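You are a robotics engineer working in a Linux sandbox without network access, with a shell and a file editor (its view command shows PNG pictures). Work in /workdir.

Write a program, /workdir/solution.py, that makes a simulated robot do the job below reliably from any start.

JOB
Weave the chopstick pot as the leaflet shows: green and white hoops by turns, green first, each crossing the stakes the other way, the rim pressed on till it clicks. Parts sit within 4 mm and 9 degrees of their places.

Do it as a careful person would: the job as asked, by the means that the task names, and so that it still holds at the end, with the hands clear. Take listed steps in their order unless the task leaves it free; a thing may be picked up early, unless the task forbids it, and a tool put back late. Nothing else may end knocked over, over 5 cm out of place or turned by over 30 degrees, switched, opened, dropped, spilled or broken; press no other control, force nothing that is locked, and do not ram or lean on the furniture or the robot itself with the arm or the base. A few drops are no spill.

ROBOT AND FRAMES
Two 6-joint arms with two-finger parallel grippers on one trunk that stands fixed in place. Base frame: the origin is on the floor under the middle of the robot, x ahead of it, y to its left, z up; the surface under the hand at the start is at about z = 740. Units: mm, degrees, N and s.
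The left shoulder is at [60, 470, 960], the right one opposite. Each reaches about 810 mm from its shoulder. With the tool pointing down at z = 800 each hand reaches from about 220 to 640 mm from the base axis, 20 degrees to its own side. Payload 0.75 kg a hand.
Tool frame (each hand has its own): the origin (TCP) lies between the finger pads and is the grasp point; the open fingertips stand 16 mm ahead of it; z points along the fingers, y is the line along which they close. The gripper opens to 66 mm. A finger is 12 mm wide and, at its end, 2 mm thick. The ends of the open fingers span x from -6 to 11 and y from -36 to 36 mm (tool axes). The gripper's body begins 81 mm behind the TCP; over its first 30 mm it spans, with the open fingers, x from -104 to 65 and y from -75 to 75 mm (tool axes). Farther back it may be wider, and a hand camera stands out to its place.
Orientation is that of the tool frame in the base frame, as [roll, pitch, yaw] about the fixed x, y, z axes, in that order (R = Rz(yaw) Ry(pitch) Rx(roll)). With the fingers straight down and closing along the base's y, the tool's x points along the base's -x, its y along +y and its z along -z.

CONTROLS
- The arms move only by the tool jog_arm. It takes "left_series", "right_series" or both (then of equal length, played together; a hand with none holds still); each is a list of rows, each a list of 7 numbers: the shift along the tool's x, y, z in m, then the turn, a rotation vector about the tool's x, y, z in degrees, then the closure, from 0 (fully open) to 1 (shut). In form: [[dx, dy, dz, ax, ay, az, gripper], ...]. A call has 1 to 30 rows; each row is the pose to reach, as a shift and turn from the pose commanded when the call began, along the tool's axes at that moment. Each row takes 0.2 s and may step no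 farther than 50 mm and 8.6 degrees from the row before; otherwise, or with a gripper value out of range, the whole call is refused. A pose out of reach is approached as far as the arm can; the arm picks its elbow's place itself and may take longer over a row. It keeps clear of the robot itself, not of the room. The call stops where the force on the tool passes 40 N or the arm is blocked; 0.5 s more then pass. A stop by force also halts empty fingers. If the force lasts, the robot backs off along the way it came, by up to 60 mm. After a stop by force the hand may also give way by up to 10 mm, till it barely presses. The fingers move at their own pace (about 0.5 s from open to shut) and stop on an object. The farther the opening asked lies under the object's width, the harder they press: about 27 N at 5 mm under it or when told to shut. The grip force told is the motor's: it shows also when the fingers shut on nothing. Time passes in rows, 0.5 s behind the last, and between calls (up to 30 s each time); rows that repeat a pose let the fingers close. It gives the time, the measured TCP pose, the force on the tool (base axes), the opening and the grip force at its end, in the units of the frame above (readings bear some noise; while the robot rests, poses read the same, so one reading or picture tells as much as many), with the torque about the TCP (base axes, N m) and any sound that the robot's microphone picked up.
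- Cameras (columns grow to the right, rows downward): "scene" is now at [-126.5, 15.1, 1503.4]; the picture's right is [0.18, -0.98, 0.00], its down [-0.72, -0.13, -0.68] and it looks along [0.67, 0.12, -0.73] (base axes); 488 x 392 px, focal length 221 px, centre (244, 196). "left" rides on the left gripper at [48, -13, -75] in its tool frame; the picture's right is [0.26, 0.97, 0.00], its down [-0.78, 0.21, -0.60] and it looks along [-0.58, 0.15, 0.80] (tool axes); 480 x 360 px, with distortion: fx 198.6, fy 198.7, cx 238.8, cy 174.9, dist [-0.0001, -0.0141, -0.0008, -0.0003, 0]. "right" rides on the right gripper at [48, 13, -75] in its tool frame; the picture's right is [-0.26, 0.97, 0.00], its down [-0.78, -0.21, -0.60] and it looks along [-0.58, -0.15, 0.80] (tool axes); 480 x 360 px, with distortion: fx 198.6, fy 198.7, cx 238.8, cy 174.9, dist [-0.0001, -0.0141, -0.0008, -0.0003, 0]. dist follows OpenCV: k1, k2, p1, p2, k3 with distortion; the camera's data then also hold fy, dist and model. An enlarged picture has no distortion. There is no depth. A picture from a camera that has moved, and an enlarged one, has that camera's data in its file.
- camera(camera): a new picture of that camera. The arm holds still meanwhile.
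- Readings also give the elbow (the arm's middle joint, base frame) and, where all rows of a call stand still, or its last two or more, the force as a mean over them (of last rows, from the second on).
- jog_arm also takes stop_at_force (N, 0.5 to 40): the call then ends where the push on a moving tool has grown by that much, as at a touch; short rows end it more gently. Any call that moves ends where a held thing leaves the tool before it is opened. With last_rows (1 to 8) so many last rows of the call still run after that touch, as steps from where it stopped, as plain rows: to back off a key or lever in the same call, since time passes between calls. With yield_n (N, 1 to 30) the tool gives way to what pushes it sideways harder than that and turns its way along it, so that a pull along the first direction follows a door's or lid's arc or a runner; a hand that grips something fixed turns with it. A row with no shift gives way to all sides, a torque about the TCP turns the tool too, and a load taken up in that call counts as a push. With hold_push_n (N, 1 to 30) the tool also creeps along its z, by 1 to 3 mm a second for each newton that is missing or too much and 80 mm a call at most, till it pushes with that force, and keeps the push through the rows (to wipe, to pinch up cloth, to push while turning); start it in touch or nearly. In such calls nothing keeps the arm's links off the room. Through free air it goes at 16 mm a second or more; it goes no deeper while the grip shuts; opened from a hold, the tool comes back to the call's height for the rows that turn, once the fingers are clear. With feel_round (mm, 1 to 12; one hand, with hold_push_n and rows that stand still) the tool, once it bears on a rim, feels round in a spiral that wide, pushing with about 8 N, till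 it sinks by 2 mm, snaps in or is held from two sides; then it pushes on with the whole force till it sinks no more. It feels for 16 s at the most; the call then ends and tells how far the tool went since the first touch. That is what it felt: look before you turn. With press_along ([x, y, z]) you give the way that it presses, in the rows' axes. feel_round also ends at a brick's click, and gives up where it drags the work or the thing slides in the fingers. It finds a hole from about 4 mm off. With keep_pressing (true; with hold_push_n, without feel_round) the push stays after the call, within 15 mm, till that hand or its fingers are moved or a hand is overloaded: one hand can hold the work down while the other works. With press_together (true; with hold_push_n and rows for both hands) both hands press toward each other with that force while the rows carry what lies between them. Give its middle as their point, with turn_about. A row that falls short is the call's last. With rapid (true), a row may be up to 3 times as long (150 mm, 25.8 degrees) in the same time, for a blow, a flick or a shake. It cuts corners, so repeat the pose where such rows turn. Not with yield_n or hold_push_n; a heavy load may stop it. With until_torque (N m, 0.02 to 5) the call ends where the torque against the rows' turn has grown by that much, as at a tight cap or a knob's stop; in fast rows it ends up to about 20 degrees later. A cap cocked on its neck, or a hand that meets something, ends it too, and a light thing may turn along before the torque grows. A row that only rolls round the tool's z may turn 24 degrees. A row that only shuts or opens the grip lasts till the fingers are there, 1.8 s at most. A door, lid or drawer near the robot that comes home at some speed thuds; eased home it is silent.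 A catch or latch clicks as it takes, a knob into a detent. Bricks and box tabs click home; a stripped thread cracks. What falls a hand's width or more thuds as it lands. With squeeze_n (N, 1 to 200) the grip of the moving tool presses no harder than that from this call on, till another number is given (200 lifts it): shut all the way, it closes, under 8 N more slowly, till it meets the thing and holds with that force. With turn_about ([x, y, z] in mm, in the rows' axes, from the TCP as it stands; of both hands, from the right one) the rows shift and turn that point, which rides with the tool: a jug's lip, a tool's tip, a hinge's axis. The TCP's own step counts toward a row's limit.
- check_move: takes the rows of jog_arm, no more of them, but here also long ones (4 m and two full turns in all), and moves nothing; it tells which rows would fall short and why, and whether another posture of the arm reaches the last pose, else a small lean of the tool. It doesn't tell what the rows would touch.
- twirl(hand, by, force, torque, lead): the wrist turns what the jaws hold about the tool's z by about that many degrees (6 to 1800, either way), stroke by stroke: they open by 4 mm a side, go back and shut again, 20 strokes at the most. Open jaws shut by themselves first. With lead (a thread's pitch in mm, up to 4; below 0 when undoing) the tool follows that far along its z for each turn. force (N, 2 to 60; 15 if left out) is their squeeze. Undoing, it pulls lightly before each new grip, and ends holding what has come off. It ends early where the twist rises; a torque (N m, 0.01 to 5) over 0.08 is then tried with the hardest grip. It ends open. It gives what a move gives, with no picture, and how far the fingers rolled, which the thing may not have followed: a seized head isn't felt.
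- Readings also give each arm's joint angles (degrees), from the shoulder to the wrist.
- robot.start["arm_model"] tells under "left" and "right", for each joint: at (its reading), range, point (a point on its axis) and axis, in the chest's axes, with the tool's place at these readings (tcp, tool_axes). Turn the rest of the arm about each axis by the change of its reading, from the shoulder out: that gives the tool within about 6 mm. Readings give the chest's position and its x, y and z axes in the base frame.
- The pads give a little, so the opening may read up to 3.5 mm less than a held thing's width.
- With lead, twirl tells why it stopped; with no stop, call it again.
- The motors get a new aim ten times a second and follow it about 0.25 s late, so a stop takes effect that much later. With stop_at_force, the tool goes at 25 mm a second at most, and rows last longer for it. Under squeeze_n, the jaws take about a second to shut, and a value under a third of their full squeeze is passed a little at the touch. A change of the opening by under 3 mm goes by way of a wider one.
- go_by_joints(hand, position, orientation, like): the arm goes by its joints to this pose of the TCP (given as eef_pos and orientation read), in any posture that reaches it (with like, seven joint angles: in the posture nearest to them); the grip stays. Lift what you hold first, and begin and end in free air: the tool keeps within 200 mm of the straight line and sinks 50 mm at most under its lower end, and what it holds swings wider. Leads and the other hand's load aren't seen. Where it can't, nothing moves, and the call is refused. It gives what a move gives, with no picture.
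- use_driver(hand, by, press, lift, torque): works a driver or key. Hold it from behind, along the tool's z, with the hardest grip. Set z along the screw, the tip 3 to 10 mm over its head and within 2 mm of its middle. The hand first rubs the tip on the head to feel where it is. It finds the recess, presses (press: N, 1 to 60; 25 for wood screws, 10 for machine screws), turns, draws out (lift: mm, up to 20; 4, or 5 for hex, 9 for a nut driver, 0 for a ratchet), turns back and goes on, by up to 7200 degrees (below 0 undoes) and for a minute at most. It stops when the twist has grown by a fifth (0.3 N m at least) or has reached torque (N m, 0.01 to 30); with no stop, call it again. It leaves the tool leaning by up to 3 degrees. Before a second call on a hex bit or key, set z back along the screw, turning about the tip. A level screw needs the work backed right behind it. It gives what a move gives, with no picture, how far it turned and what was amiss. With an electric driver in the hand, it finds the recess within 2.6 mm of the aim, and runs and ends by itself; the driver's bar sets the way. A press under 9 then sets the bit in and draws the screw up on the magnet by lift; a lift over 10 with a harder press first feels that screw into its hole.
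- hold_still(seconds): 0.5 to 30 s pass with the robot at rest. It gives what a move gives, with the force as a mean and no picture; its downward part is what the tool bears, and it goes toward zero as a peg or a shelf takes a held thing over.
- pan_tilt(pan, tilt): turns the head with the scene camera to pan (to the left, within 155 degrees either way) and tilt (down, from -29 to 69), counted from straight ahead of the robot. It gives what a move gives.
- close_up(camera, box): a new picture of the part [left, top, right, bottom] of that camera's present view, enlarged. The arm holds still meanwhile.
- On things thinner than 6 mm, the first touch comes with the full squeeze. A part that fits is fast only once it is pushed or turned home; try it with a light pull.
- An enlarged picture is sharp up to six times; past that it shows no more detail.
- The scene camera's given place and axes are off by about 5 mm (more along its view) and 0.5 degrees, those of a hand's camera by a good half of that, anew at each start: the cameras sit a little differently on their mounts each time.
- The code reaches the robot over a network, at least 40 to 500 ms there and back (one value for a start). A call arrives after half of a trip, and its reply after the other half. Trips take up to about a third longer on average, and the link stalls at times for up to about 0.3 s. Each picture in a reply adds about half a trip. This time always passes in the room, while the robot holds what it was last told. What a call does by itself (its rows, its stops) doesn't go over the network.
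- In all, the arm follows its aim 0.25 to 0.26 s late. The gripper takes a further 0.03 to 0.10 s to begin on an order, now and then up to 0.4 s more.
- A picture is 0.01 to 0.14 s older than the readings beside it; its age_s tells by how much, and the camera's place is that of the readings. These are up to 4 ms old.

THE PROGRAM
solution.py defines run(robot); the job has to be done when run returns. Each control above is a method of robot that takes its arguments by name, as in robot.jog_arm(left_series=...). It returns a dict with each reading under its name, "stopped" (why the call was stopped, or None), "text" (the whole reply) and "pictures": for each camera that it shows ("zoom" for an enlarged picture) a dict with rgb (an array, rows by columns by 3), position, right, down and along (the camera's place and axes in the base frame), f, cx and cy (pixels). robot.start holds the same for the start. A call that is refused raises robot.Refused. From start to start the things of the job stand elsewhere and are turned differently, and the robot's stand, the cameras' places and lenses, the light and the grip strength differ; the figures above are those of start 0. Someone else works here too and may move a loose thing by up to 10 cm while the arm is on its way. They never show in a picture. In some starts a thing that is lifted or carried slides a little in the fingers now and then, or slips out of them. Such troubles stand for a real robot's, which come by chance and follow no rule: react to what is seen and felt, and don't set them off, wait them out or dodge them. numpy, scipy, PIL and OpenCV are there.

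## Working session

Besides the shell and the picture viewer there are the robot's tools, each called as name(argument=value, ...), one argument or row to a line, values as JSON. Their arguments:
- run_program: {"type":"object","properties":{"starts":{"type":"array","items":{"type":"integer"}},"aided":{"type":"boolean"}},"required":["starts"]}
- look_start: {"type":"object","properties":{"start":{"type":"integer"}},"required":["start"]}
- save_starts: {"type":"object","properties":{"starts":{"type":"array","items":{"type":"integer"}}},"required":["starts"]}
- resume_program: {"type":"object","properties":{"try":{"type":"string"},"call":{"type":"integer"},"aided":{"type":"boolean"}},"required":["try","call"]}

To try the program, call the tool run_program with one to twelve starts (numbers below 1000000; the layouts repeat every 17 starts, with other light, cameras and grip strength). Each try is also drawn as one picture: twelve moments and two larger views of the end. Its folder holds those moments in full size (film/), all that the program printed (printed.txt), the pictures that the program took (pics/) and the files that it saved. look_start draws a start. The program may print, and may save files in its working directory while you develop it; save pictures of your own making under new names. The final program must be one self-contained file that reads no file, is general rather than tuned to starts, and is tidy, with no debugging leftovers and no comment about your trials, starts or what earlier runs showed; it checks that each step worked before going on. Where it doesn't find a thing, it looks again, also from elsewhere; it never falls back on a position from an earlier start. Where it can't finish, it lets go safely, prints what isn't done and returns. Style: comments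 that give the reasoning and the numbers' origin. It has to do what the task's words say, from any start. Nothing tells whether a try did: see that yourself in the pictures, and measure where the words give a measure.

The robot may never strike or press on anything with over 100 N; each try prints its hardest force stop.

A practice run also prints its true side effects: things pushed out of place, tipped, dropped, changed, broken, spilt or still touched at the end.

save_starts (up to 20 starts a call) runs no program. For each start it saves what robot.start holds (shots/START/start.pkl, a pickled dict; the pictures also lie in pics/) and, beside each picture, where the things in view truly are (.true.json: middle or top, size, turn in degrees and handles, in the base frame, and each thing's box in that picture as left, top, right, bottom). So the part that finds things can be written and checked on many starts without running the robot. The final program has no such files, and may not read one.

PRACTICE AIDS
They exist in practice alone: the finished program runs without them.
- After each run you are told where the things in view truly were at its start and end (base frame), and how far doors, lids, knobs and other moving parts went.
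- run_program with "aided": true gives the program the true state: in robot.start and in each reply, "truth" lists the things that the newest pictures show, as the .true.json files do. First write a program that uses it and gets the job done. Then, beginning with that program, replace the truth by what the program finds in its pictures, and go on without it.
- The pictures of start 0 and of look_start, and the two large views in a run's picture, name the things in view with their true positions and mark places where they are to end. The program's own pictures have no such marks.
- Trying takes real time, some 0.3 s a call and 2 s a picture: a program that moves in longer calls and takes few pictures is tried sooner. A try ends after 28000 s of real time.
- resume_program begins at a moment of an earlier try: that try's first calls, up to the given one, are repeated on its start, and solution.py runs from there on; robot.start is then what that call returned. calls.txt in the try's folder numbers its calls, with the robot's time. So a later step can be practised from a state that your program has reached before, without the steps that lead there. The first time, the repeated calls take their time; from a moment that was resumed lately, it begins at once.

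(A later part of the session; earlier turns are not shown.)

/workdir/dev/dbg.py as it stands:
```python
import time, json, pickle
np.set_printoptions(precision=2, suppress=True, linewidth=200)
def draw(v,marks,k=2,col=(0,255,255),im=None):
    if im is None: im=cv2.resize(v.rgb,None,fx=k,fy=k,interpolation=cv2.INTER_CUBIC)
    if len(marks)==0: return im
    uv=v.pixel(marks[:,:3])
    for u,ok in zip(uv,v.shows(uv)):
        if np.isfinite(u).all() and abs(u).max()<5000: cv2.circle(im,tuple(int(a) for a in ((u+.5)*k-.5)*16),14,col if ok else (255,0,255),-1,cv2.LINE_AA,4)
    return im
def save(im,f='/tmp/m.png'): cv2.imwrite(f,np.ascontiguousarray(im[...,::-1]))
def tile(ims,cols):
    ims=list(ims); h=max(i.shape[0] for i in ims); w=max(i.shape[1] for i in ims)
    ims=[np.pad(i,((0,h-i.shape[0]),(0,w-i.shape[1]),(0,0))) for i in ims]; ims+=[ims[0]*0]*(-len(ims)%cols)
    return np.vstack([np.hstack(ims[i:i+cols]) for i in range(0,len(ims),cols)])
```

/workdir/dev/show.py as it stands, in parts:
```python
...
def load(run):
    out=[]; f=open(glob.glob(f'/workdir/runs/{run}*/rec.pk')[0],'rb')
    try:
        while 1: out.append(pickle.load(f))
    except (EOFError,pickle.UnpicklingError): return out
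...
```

View /tmp/m.png

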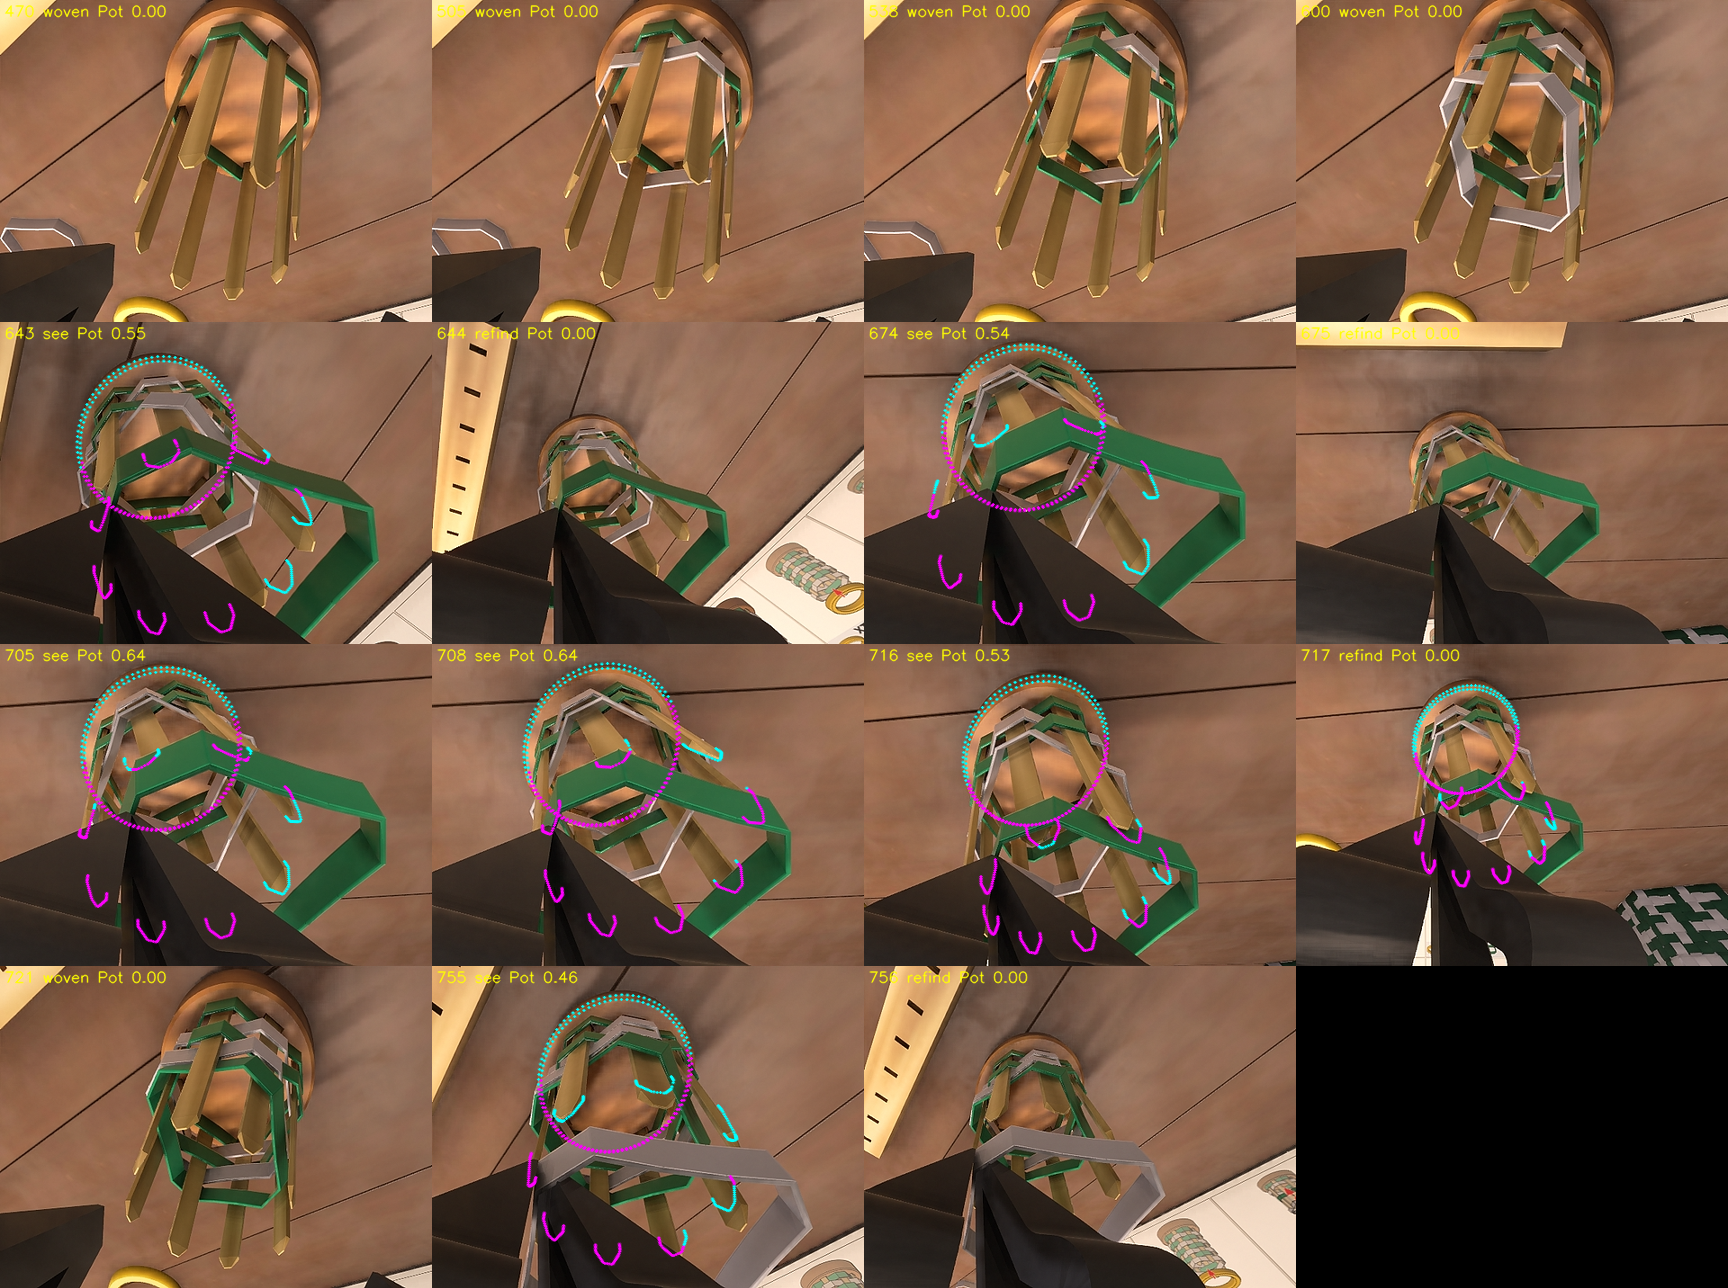

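```bash
cd /workdir && awk '($1>=470 && $1<=484) || ($1>=576 && $1<=596)' runs/020_start14/log.txt | grep -v "step" | cut -c1-165; python3 - <<'EOF'
import pickle
d=pickle.load(open('/workdir/shots/3/start.pkl','rb')); print([j['range'] for j in d['arm_model']['left']['joints']] if 'joints' in d['arm_model']['left'] else d['arm_model']['left'])
EOF
python3 dev/show.py 020_start14 "t in ('see','held','refind') and 576<=c<=596" 4 0.9 1
```

```text
 470  1064 take white hoop left False lean 8.0 [-67.15  77.96  23.59  -2.89  73.64 -19.73]
 473  1071     see left white hoop [ 300.4  -110.71  754.39    0.53    0.72   84.39] moved [  0.81 -29.35  -0.82   0.94   0.08   1.19] 0.92 [-0.08  0.58 -0.85  5.68 
 475  1076     see left white hoop [ 299.53 -111.74  754.46    0.32   -0.34   84.47] moved [ 0.29  0.4  -0.79 -0.76 -0.86  0.1 ] 0.8 [-0.13  0.57 -0.96  5.57 -2.74  
 476  1079   !! left None ['left hand out of reach, approached as far as the arm can: row 6 (row 6: joint 2 at its end (1 is at the shoulder); short by 11.0 mm and 2
 476  1079       trim [-4.68  6.26] -0.71 [-0.1  -6.04 12.31 -0.09 -6.39  0.11]
 477  1082       trim [-4.72  7.27] -4.62 [-0.02 -6.35 13.63 -0.23 -7.03  0.24]
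 478  1084       trim [-6.41  7.32] -7.6 [-0.2  -5.62 12.7  -0.12 -6.17 -0.01]
 479  1087       trim [-4.07 10.69] -8.38 [ 0.09 -5.4  12.35 -0.02 -5.38  0.12]
 480  1090       trim [-6.14  9.82] -10.78 [-0.14 -5.64 13.3   0.05 -5.97 -0.19]
 481  1091   !! left None ['left hand out of reach, approached as far as the arm can: row 3 (row 3: joint 2 at its end (1 is at the shoulder); short by 6.0 mm and 0.
 481  1091   at [-20.51  -4.27  -6.15   0.63  -2.62  -0.48]
 484  1095     held white hoop [-1.86 -1.58  0.3  -2.93  4.25  4.03] 0.84 0.1
 484  1095 weave 1 white hoop 135 [-40.25  36.08  72.79  -3.38  71.9  -21.96]
 576  1316     held white hoop [ 1.76  2.29  0.04 -0.5  -0.22  0.9 ] 0.81 0.3
 576  1316 weave 3 white hoop 135 [-49.16  36.67  70.81  -1.37  68.94 -33.81]
 578  1324     see left foot [418.46 134.29 766.03   0.04  -0.03 -18.99] moved [-1.24 -0.53  0.5  -0.57 -0.15  0.44] 0.71 [-0.13  0.67 -0.84  5.55 -2.56  0.57]
 580  1327     held white hoop [-0.   -0.09 -0.26  0.02 -0.   -0.05] 0.78 0.3
 581  1327     see left foot [418.22 134.32 766.01   0.04  -0.03 -19.1 ] moved [-0.3  -0.09 -0.26  0.    0.01 -0.12] 0.7 [-0.12  0.65 -0.84  5.56 -2.55  0.57]
 581  1327    offset [-4.05 -1.93 16.99  0.06  0.4   0.62]
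 582  1333       trim [ 5.82 -3.78] 4.73 [ 0.27  0.96 -2.5  -0.12  1.33  0.28]
 583  1336       trim [ 5.2  -3.54] 7.36 [ 0.21  0.42 -2.09 -0.05  1.02  0.22]
 584  1338       trim [ 4.81 -4.16] 5.49 [ 0.13  0.26 -1.44 -0.03  0.16  0.08]
 585  1341       trim [ 2.13 -5.05] 6.05 [-0.18  0.26 -1.57 -0.02  0.66 -0.07]
 586  1344       trim [ 1.33 -1.74] 2.46 [-0.   -0.05 -0.38  0.01 -0.1  -0.19]
 587  1344     held white hoop [-0.13 -0.1  -0.14 -0.15  0.06 -0.17] 0.77 0.3
 588  1344     see left foot [418.16 134.14 766.12   0.09  -0.07 -19.06] moved [ 0.21  0.06  0.39  0.08 -0.07  0.04] 0.78 [-0.14  0.67 -0.83  5.52 -2.56  0.56]
 588  1344    offset [-3.   -0.87  7.44 -0.39  1.6  -0.03]
 589  1350       trim [ 1.84 -0.97] 0.93 [ 0.09 -0.01 -0.13  0.04 -0.33 -0.01]
 590  1352       trim [ 0.48 -1.17] 0.99 [-0.03 -0.04 -0.12 -0.02 -0.09  0.28]
 591  1355       trim [-1.81 -1.27] 0.13 [-0.24 -0.11  0.15 -0.01 -0.07 -0.14]
 592  1358       trim [0.22 0.2 ] 0.43 [ 0.06 -0.04 -0.04 -0.01  0.04 -0.15]
 592  1358    poised [-0.69 -0.64  6.43 -0.25  1.07  0.22]
 593  1360    down [-1.34 -1.6  -6.17 -0.14 -0.21  0.05] [-10.4  11.9   2.9]
 594  1360     held white hoop [-1.37 -3.23 -3.53 -2.73 -4.06 -1.1 ] 0.6 0.8
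 596  1360     see left foot [418.01 143.2  762.8   -1.69   2.26 -30.67] moved [ -0.26   0.16  -0.22  -3.16   1.18 -11.62] 0.63 [ 0.12  0.92 -0.56  6.15 -1.94  0.69]
 596  1360    seen [-6.21  1.29 -9.64 -5.45 -5.96 10.69]
{'at': [50.41, 8.72, 0.0, 78.3, 0.0, 93.64, 50.28], 'range': [[-175.0, 175.0], [-104.0, 70.0], [0.0, 0.0], [2.0, 178.0], [-175.0, 175.0], [-105.0, 126.0], [-175.0, 175.0]], 'point': [[60.0, 470.0, -48.1], [60.0, 470.0, 0.0], [60.0, 470.0, 0.0], [126.5, 389.6, 287.5], [253.8, 235.7, 297.9], [317.5, 158.7, 303.1], [316.7, 159.7, 198.4]], 'axis': [[0.0, 0.0, -1.0], [0.7706, 0.6374, 0.0], [0.0, 0.0, 0.0], [0.7706, 0.6374, 0.0], [-0.6365, 0.7695, -0.052], [0.7706, 0.6374, 0.0001], [0.0073, -0.0089, 0.9999]], 'slides': [False, False, False, False, False, False, False], 'tcp': [316.1, 160.5, 103.4], 'tool_axes': [[-1.0, 0.0013, 0.0065], [0.0013, 1.0, 0.0089], [-0.0065, 0.0089, -0.9999]]}
9
```

View /tmp/m.png

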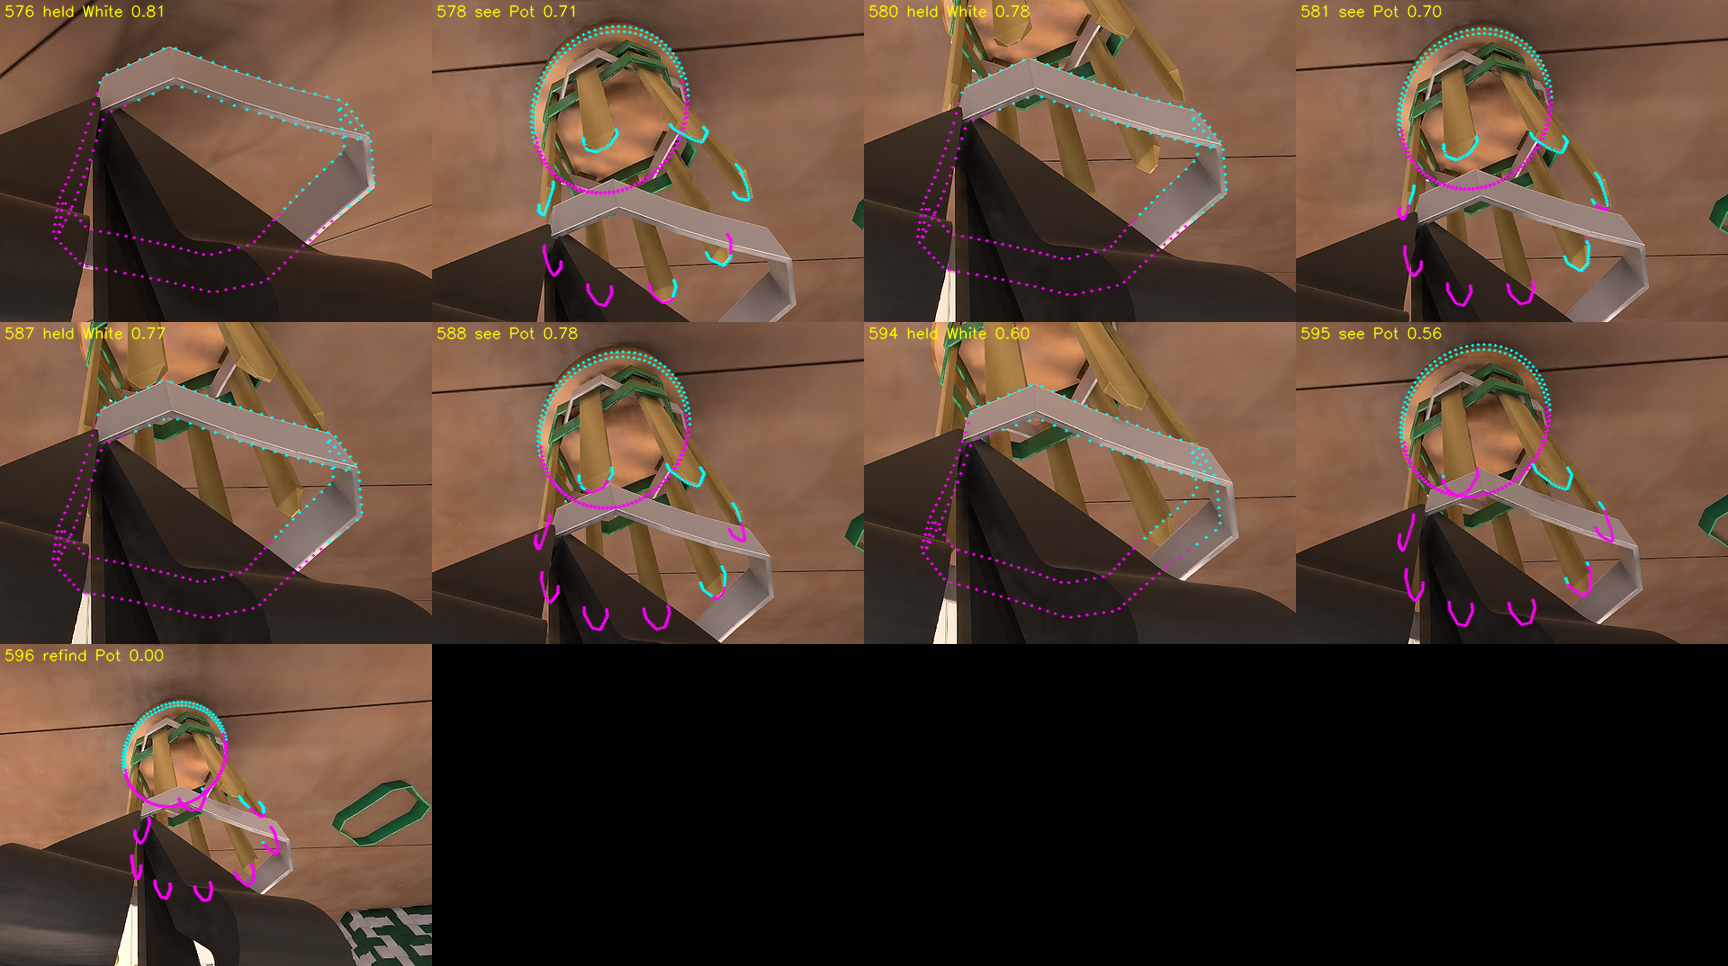

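```bash
cd /workdir && ls && wc -l src/*.py && cat build.sh && cat src/a_geom.py src/b_view.py
```

```text
__pycache__
build.sh
dev
pics
runs
shots
solution.py
src
start0
  115 src/a_geom.py
  222 src/b_view.py
  313 src/c_arm.py
  256 src/d_parts.py
  522 src/e_job.py
 1428 total
#!/bin/bash
# dev build; extra python lines as arguments
cd /workdir
( cat src/a_geom.py src/b_view.py src/c_arm.py src/d_parts.py dev/dbg.py dev/rec.py; grep -v '#F$' src/e_job.py; cat dev/tail.py; for l in "$@"; do echo "$l"; done ) > solution.py
python3 -m py_compile solution.py
import copy
import itertools
from collections import namedtuple

import cv2
import numpy as np
from scipy.spatial.transform import Rotation


class Trouble(Exception):
    """A check failed: the step has to be tried anew."""


# ---------------------------------------------------------------- geometry
# Units are mm and degrees. A pose is a 4 x 4 matrix.

def rot(v):
    return cv2.Rodrigues(np.radians(np.array(v, float)))[0]


def rotvec(R):
    return Rotation.from_matrix(R).as_rotvec(degrees=True)


def pose(p=(0, 0, 0), R=np.eye(3)):
    T = np.eye(4)
    T[:3, :3], T[:3, 3] = R, p
    return T


def spin(angle):
    return pose(R=rot([0, 0, angle]))


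def inv(T):
    return pose(-T[:3, :3].T @ T[:3, 3], T[:3, :3].T)


def app(T, points):
    return np.asarray(points, float) @ T[:3, :3].T + T[:3, 3]


def bump(T, x):
    """T shifted by x[:3] and turned by x[3:] along its own axes."""
    return T @ pose(x[:3], rot(x[3:6]))


def six(T):
    return np.r_[T[:3, 3], rotvec(T[:3, :3])]


def raised(T, dz):
    return pose([0, 0, dz]) @ T


def norm(v):
    return np.linalg.norm(v, axis=-1)


def unit(v):
    return v / (norm(v)[..., None] + 1e-9)


def heading(v):
    return np.degrees(np.arctan2(v[1], v[0]))


def way(angle):
    return rot([0, 0, angle])[:, 0]


def wrap(angle, period=360):
    return (angle + period / 2) % period - period / 2


def level(xy, z, yaw=0):
    return pose([xy[0], xy[1], z]) @ spin(yaw)


def down(yaw, lean=0):
    """Fingers down with the tool's x toward yaw, then leant toward its x."""
    return rot([0, 0, yaw]) @ np.diag([1., -1, -1]) @ rot([0, lean, 0])


def upright(T):
    return level(T[:2, 3], T[2, 3], heading(T[:3, 0]))


def tilt(T):
    return np.degrees(np.arccos(np.clip(T[2, 2], -1, 1)))


def apart(A, B):
    """Distance between two poses as seen from above."""
    return norm(A[:2, 3] - B[:2, 3])


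def off_line(points, a, b):
    """Distance of points from the segment between a and b."""
    t = np.clip((points - a) @ (b - a) / ((b - a) @ (b - a) + 1e-9), 0, 1)
    return norm(points - a - t[..., None] * (b - a))


def nudges(*ranges):
    """All small poses from (half range, step) for each of x, y, z and the turns about them."""
    ranges = [r or (0, 1) for r in ranges + (None,) * (6 - len(ranges))]
    steps = [np.arange(-(half // step), half // step + 1) * step for half, step in ranges]
    return np.array([bump(np.eye(4), x) for x in itertools.product(*steps)])


def slope_of(function, x):
    value = function(x)
    return value, np.stack([(function(x + d) - value) / .001 for d in .001 * np.eye(len(x))], 1)


# ---------------------------------------------------------------- shapes

class Shape:
    """A solid lofted through rings of corners, each anticlockwise from above.

    The rings run up its outside; a hollow solid goes on down its inside.
    """

    def __init__(self, rings, hollow=False, spacing=3.):
        self.rings, self.corners = len(rings), np.vstack(rings)
        index = np.arange(len(self.corners)).reshape(len(rings), -1)
        pairs = list(zip(index, np.roll(index, -1, 0)))
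        faces = [[a[i - 1], a[i], b[i], b[i - 1]]
                 for a, b in (pairs if hollow else pairs[:-1]) for i in range(len(a))]
        self.faces = np.array(faces if hollow else faces + [index[0][::-1], index[-1]])
        quads = self.corners[self.faces]
        self.middles = quads.mean(1)
        self.normals = np.cross(quads[:, 2] - quads[:, 0], quads[:, 3] - quads[:, 1])
        owner = {(f[i - 1], f[i]): k for k, f in enumerate(self.faces) for i in range(4)}
        marks, sides = [], []
        for (i, j), k in owner.items():
            a, b = self.corners[i], self.corners[j]
            marks.append(line(a, b, max(1, round(norm(b - a) / spacing))))
            sides += [(k, owner[j, i])] * len(marks[-1])
        self.marks, self.sides = np.vstack(marks), np.array(sides)

    def outline(self, T, view):
        """Marks along the silhouette, running so that the solid is on their left."""
        facing = ((app(inv(T), view.place) - self.middles) * self.normals).sum(1) > 0
        return self.marks[facing[self.sides[:, 0]] & ~facing[self.sides[:, 1]]]


def line(a, b, count):
    """Marks (place and direction) spread along an edge."""
    a, b = np.array(a, float), np.array(b, float)
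    t = (np.arange(count)[:, None] + .5) / count
    return np.c_[a + (b - a) * t, np.tile(unit(b - a), (count, 1))]


def loop(corners, spacing):
    return np.vstack([line(a, b, max(1, round(norm(b - a) / spacing)))
                      for a, b in zip(np.roll(corners, 1, 0), corners)])


def moved(T, marks):
    return np.c_[app(T, marks[:, :3]), marks[:, 3:] @ T[:3, :3].T]


def circle(radius, z, count=48):
    return np.array([radius * way(a) + [0, 0, z] for a in np.arange(count) * 360 / count])


def box(x, y, z):
    return np.array([[x, -y, z], [x, y, z], [-x, y, z], [-x, -y, z]], float)


def hoop_ring(offset, z, outer=41.5, inner=34.5, long=8.5, short=7.5):
    """A hoop's 16 corners: flats outside and inside the stakes by turns, joined by slants."""
    flats = [(outer, long, 0), (inner, short, 45)]
    mid = np.array([rot([0, 0, 90 * k + turn]) @ [r, side * half, z]
                    for k in range(4) for r, half, turn in flats for side in (-1, 1)])
    out = np.cross(unit(mid - np.roll(mid, 1, 0)), [0, 0, 1])
    mitre = out + np.roll(out, -1, 0)
    return mid + offset * mitre / (mitre * out).sum(1)[:, None]


# ---------------------------------------------------------------- pictures

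class View:
    """A picture without distortion, and the pose of its camera."""

    def __init__(self, picture):
        self.rgb = picture['rgb']
        self.f, self.centre = picture['f'], np.array([picture['cx'], picture['cy']]) - .5
        u, _, v = np.linalg.svd(np.c_[picture['right'], picture['down'], picture['along']])
        self.pose = pose(picture['position'], u @ v)
        # In logarithms, light and colour cast only add a constant; 12 tames the dark grain.
        self.log = np.log(cv2.GaussianBlur(self.rgb.astype(np.float32), (0, 0), .8) + 12)
        self.hidden = np.zeros(self.rgb.shape[:2], np.uint8)

    @property
    def place(self):
        return self.pose[:3, 3]

    def pixel(self, points):
        c = (np.asarray(points, float) - self.place) @ self.pose[:3, :3]
        return self.centre + self.f * c[..., :2] / np.maximum(c[..., 2:], 1)

    def at(self, image, uv):
        grid = np.clip(uv, -9, 9999).astype(np.float32).reshape(len(uv), -1, 2)
        values = cv2.remap(image, grid, None, cv2.INTER_LINEAR, borderMode=cv2.BORDER_REPLICATE)
        return values.reshape(uv.shape[:-1] + image.shape[2:])

    def shows(self, uv):
        inside = (uv > 2).all(-1) & (uv < np.array(self.hidden.shape[::-1]) - 3).all(-1)
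        return inside & (self.at(self.hidden, uv) == 0)

    def across(self, marks):
        """The marks' pixels and the directions to their left."""
        uv = self.pixel(marks[:, :3])
        along = unit(self.pixel(marks[:, :3] + .1 * marks[:, 3:]) - uv)
        return uv, np.c_[along[:, 1], -along[:, 0]]

    def edges(self, marks, reach, tone):
        """For each mark the best edge within reach pixels: its pixel, normal and weight.

        Only edges count at which the tone (weights of log red, green, blue) rises to the left.
        """
        uv, normal = self.across(marks)
        steps = np.arange(-reach - 1, reach + 1.01, .5)
        probes = uv[:, None] + normal[:, None] * steps[:, None]
        profile = sum(self.at(self.log, probes + normal[:, None, ::-1] * [side, -side])
                      for side in (-1.5, 0, 1.5)) / 3
        slope = (profile[:, 2:] - profile[:, :-2]) @ tone
        before, here, after = slope[:, :-2], slope[:, 1:-1], slope[:, 2:]
        steps = steps[2:-2]
        # A slope of .02 a pixel is the grain's, one of .1 is a clear edge.
        clear = np.minimum(here / .1, 1) * ((here >= after) & (here > before) & (here > .02))
        best = np.arange(len(uv)), (clear * np.exp(-1.4 * (steps / reach) ** 2)).argmax(1)
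        bend = np.minimum(before[best] - 2 * here[best] + after[best], -1e-6)
        offset = steps[best[1]] + np.clip(.25 * (before[best] - after[best]) / bend, -.5, .5)
        return uv + normal * offset[:, None], normal, clear[best] * self.shows(uv)

    def contrast(self, marks, poses, tone, width):
        """For each pose, how much the tone rises across the marks, over width mm a side."""
        image = self.log @ np.float32(tone)
        middle = moved(poses[len(poses) // 2], marks)
        normal = self.across(middle)[1] * np.maximum(width * self.f / norm(middle[:, :3] - self.place), 1.5)[:, None]
        uv = self.pixel(np.einsum('kij,nj->kni', poses[:, :3, :3], marks[:, :3]) + poses[:, None, :3, 3])
        rise = self.at(image, uv + normal) - self.at(image, uv - normal)
        return (np.clip(rise, -.4, .4) * self.shows(uv)).sum(1)

    def behind(self, solids):
        """The same picture, with what lies behind the hulls of these point sets left out."""
        view = copy.copy(self)
        view.hidden = self.hidden.copy()
        for points in solids:
            hull = cv2.convexHull(np.clip(self.pixel(points), -9999, 9999).astype(np.int32))
            cv2.fillConvexPoly(view.hidden, hull, 1)
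            cv2.polylines(view.hidden, [hull], True, 1, 7)
        return view

    def search(self, thing, middle, half, cell=2.5):
        """Rough (score, pose) of such things on the table within half of middle, best first.

        The picture is laid flat at the thing's height. Each of its spokes asks that the tone
        stands out at a first point against the others, and that those are bare table.
        """
        pad, count = int(abs(thing.spokes).max() / cell) + 1, int(half / cell)
        steps = np.arange(-count - pad, count + pad + .9, .5) * cell
        uv = self.pixel(np.stack(np.broadcast_arrays(
            middle[0] + steps[:, None], middle[1] + steps, thing.top), -1))
        flat, seen = self.at(self.log, uv), self.shows(uv)[::2, ::2]
        tone = flat @ np.float32(thing.hue)
        size = 2 * round(2 * thing.slack / cell) + 1
        on = cv2.dilate(tone, cv2.getStructuringElement(cv2.MORPH_ELLIPSE, (size, size)))[::2, ::2]
        # The table's sheen lifts its log green by up to .3; the leaflet's paper lies .7 above.
        bright = flat[..., 1] > np.percentile(self.log[self.hidden == 0, 1], 30) + .5
        off = (tone + bright)[::2, ::2]
        scores = []
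        for yaw in thing.headings:
            total = 0
            for spoke in np.rint(thing.spokes @ rot([0, 0, yaw])[:2, :2].T / cell).astype(int) + pad:
                first, *others = [np.s_[i:i + 2 * count + 1, j:j + 2 * count + 1] for i, j in spoke]
                rise = (on[first] - np.max([off[part] for part in others], 0)) / thing.rise
                total += np.tanh(4 * rise - 1.3) * (seen[first] & seen[others[0]])
            scores.append(cv2.blur(np.float32(total) / len(thing.spokes), (3, 3)))
        score, turn = np.max(scores, 0), np.argmax(scores, 0)
        found = []
        while score.max() > .3:
            i, j = np.unravel_index(score.argmax(), score.shape)
            xy = middle[:2] + (np.array([i, j]) - count) * cell
            found.append((score[i, j], level(xy, thing.top, thing.headings[turn[i, j]])))
            cv2.circle(score, (int(j), int(i)), int(60 / cell), 0, -1)
        return found


# A model is a list of (view, marks_of, tone); marks_of(pose, view) gives marks in its frame.
Sighting = namedtuple('Sighting', 'pose share doubt')


def scan(model, starts, shifts, width):
    """Of all starts, each with all shifts, the pose whose outline has the most contrast."""
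    tried = []
    for T in starts:
        values = sum(view.contrast(marks_of(T, view), T @ shifts, tone, width) for view, marks_of, tone in model)
        tried.append((values.max(), T @ shifts[values.argmax()]))
    return max(tried, key=lambda pair: pair[0])[1]


def fit(model, start, spread, reaches=(6, 5, 4, 3, 2, 2, 1.5)):
    """Lays a model onto the edges in pictures, the search narrowing through reaches (pixels).

    spread tells how far it may shift and turn from start along its own axes. Gives the pose,
    the share of the marks in view that lie on an edge, and the pose's covariance.
    """
    x = np.zeros(6)
    prior = np.diag(1 / np.array(spread, float) ** 2)
    for reach in reaches:
        T = bump(start, x)
        views, marks = [part[0] for part in model], [marks_of(T, view) for view, marks_of, _ in model]
        found = [view.edges(moved(T, m), reach, tone) for (view, _, tone), m in zip(model, marks)]
        clear = np.concatenate([weight for _, _, weight in found])

        def gaps(x):
            T = bump(start, x)
            return np.concatenate([((view.pixel(app(T, m[:, :3])) - uv) * normal).sum(1)
                                   for view, m, (uv, normal, _) in zip(views, marks, found)])

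        gap, slopes = slope_of(gaps, x)
        step = np.zeros(6)
        for _ in range(4):
            weight = clear / (1 + ((gap + slopes @ step) / (.25 * reach)) ** 2)
            known = slopes.T @ (slopes * weight[:, None])
            step = -np.linalg.solve(known + prior, slopes.T @ (weight * gap) + prior @ x)
        x = x + step
    hits = ((clear > 0) & (abs(gap + slopes @ step) < 1.2)).sum()
    shown = sum(view.shows(view.pixel(app(T, m[:, :3]))).sum() for view, m in zip(views, marks))
    # Neighbouring marks err alike, so they count half; the .001 keeps a ring's turn finite.
    return Sighting(bump(start, x), hits / max(shown, 30), np.linalg.inv(known / 2 + .001 * np.eye(6)))
```

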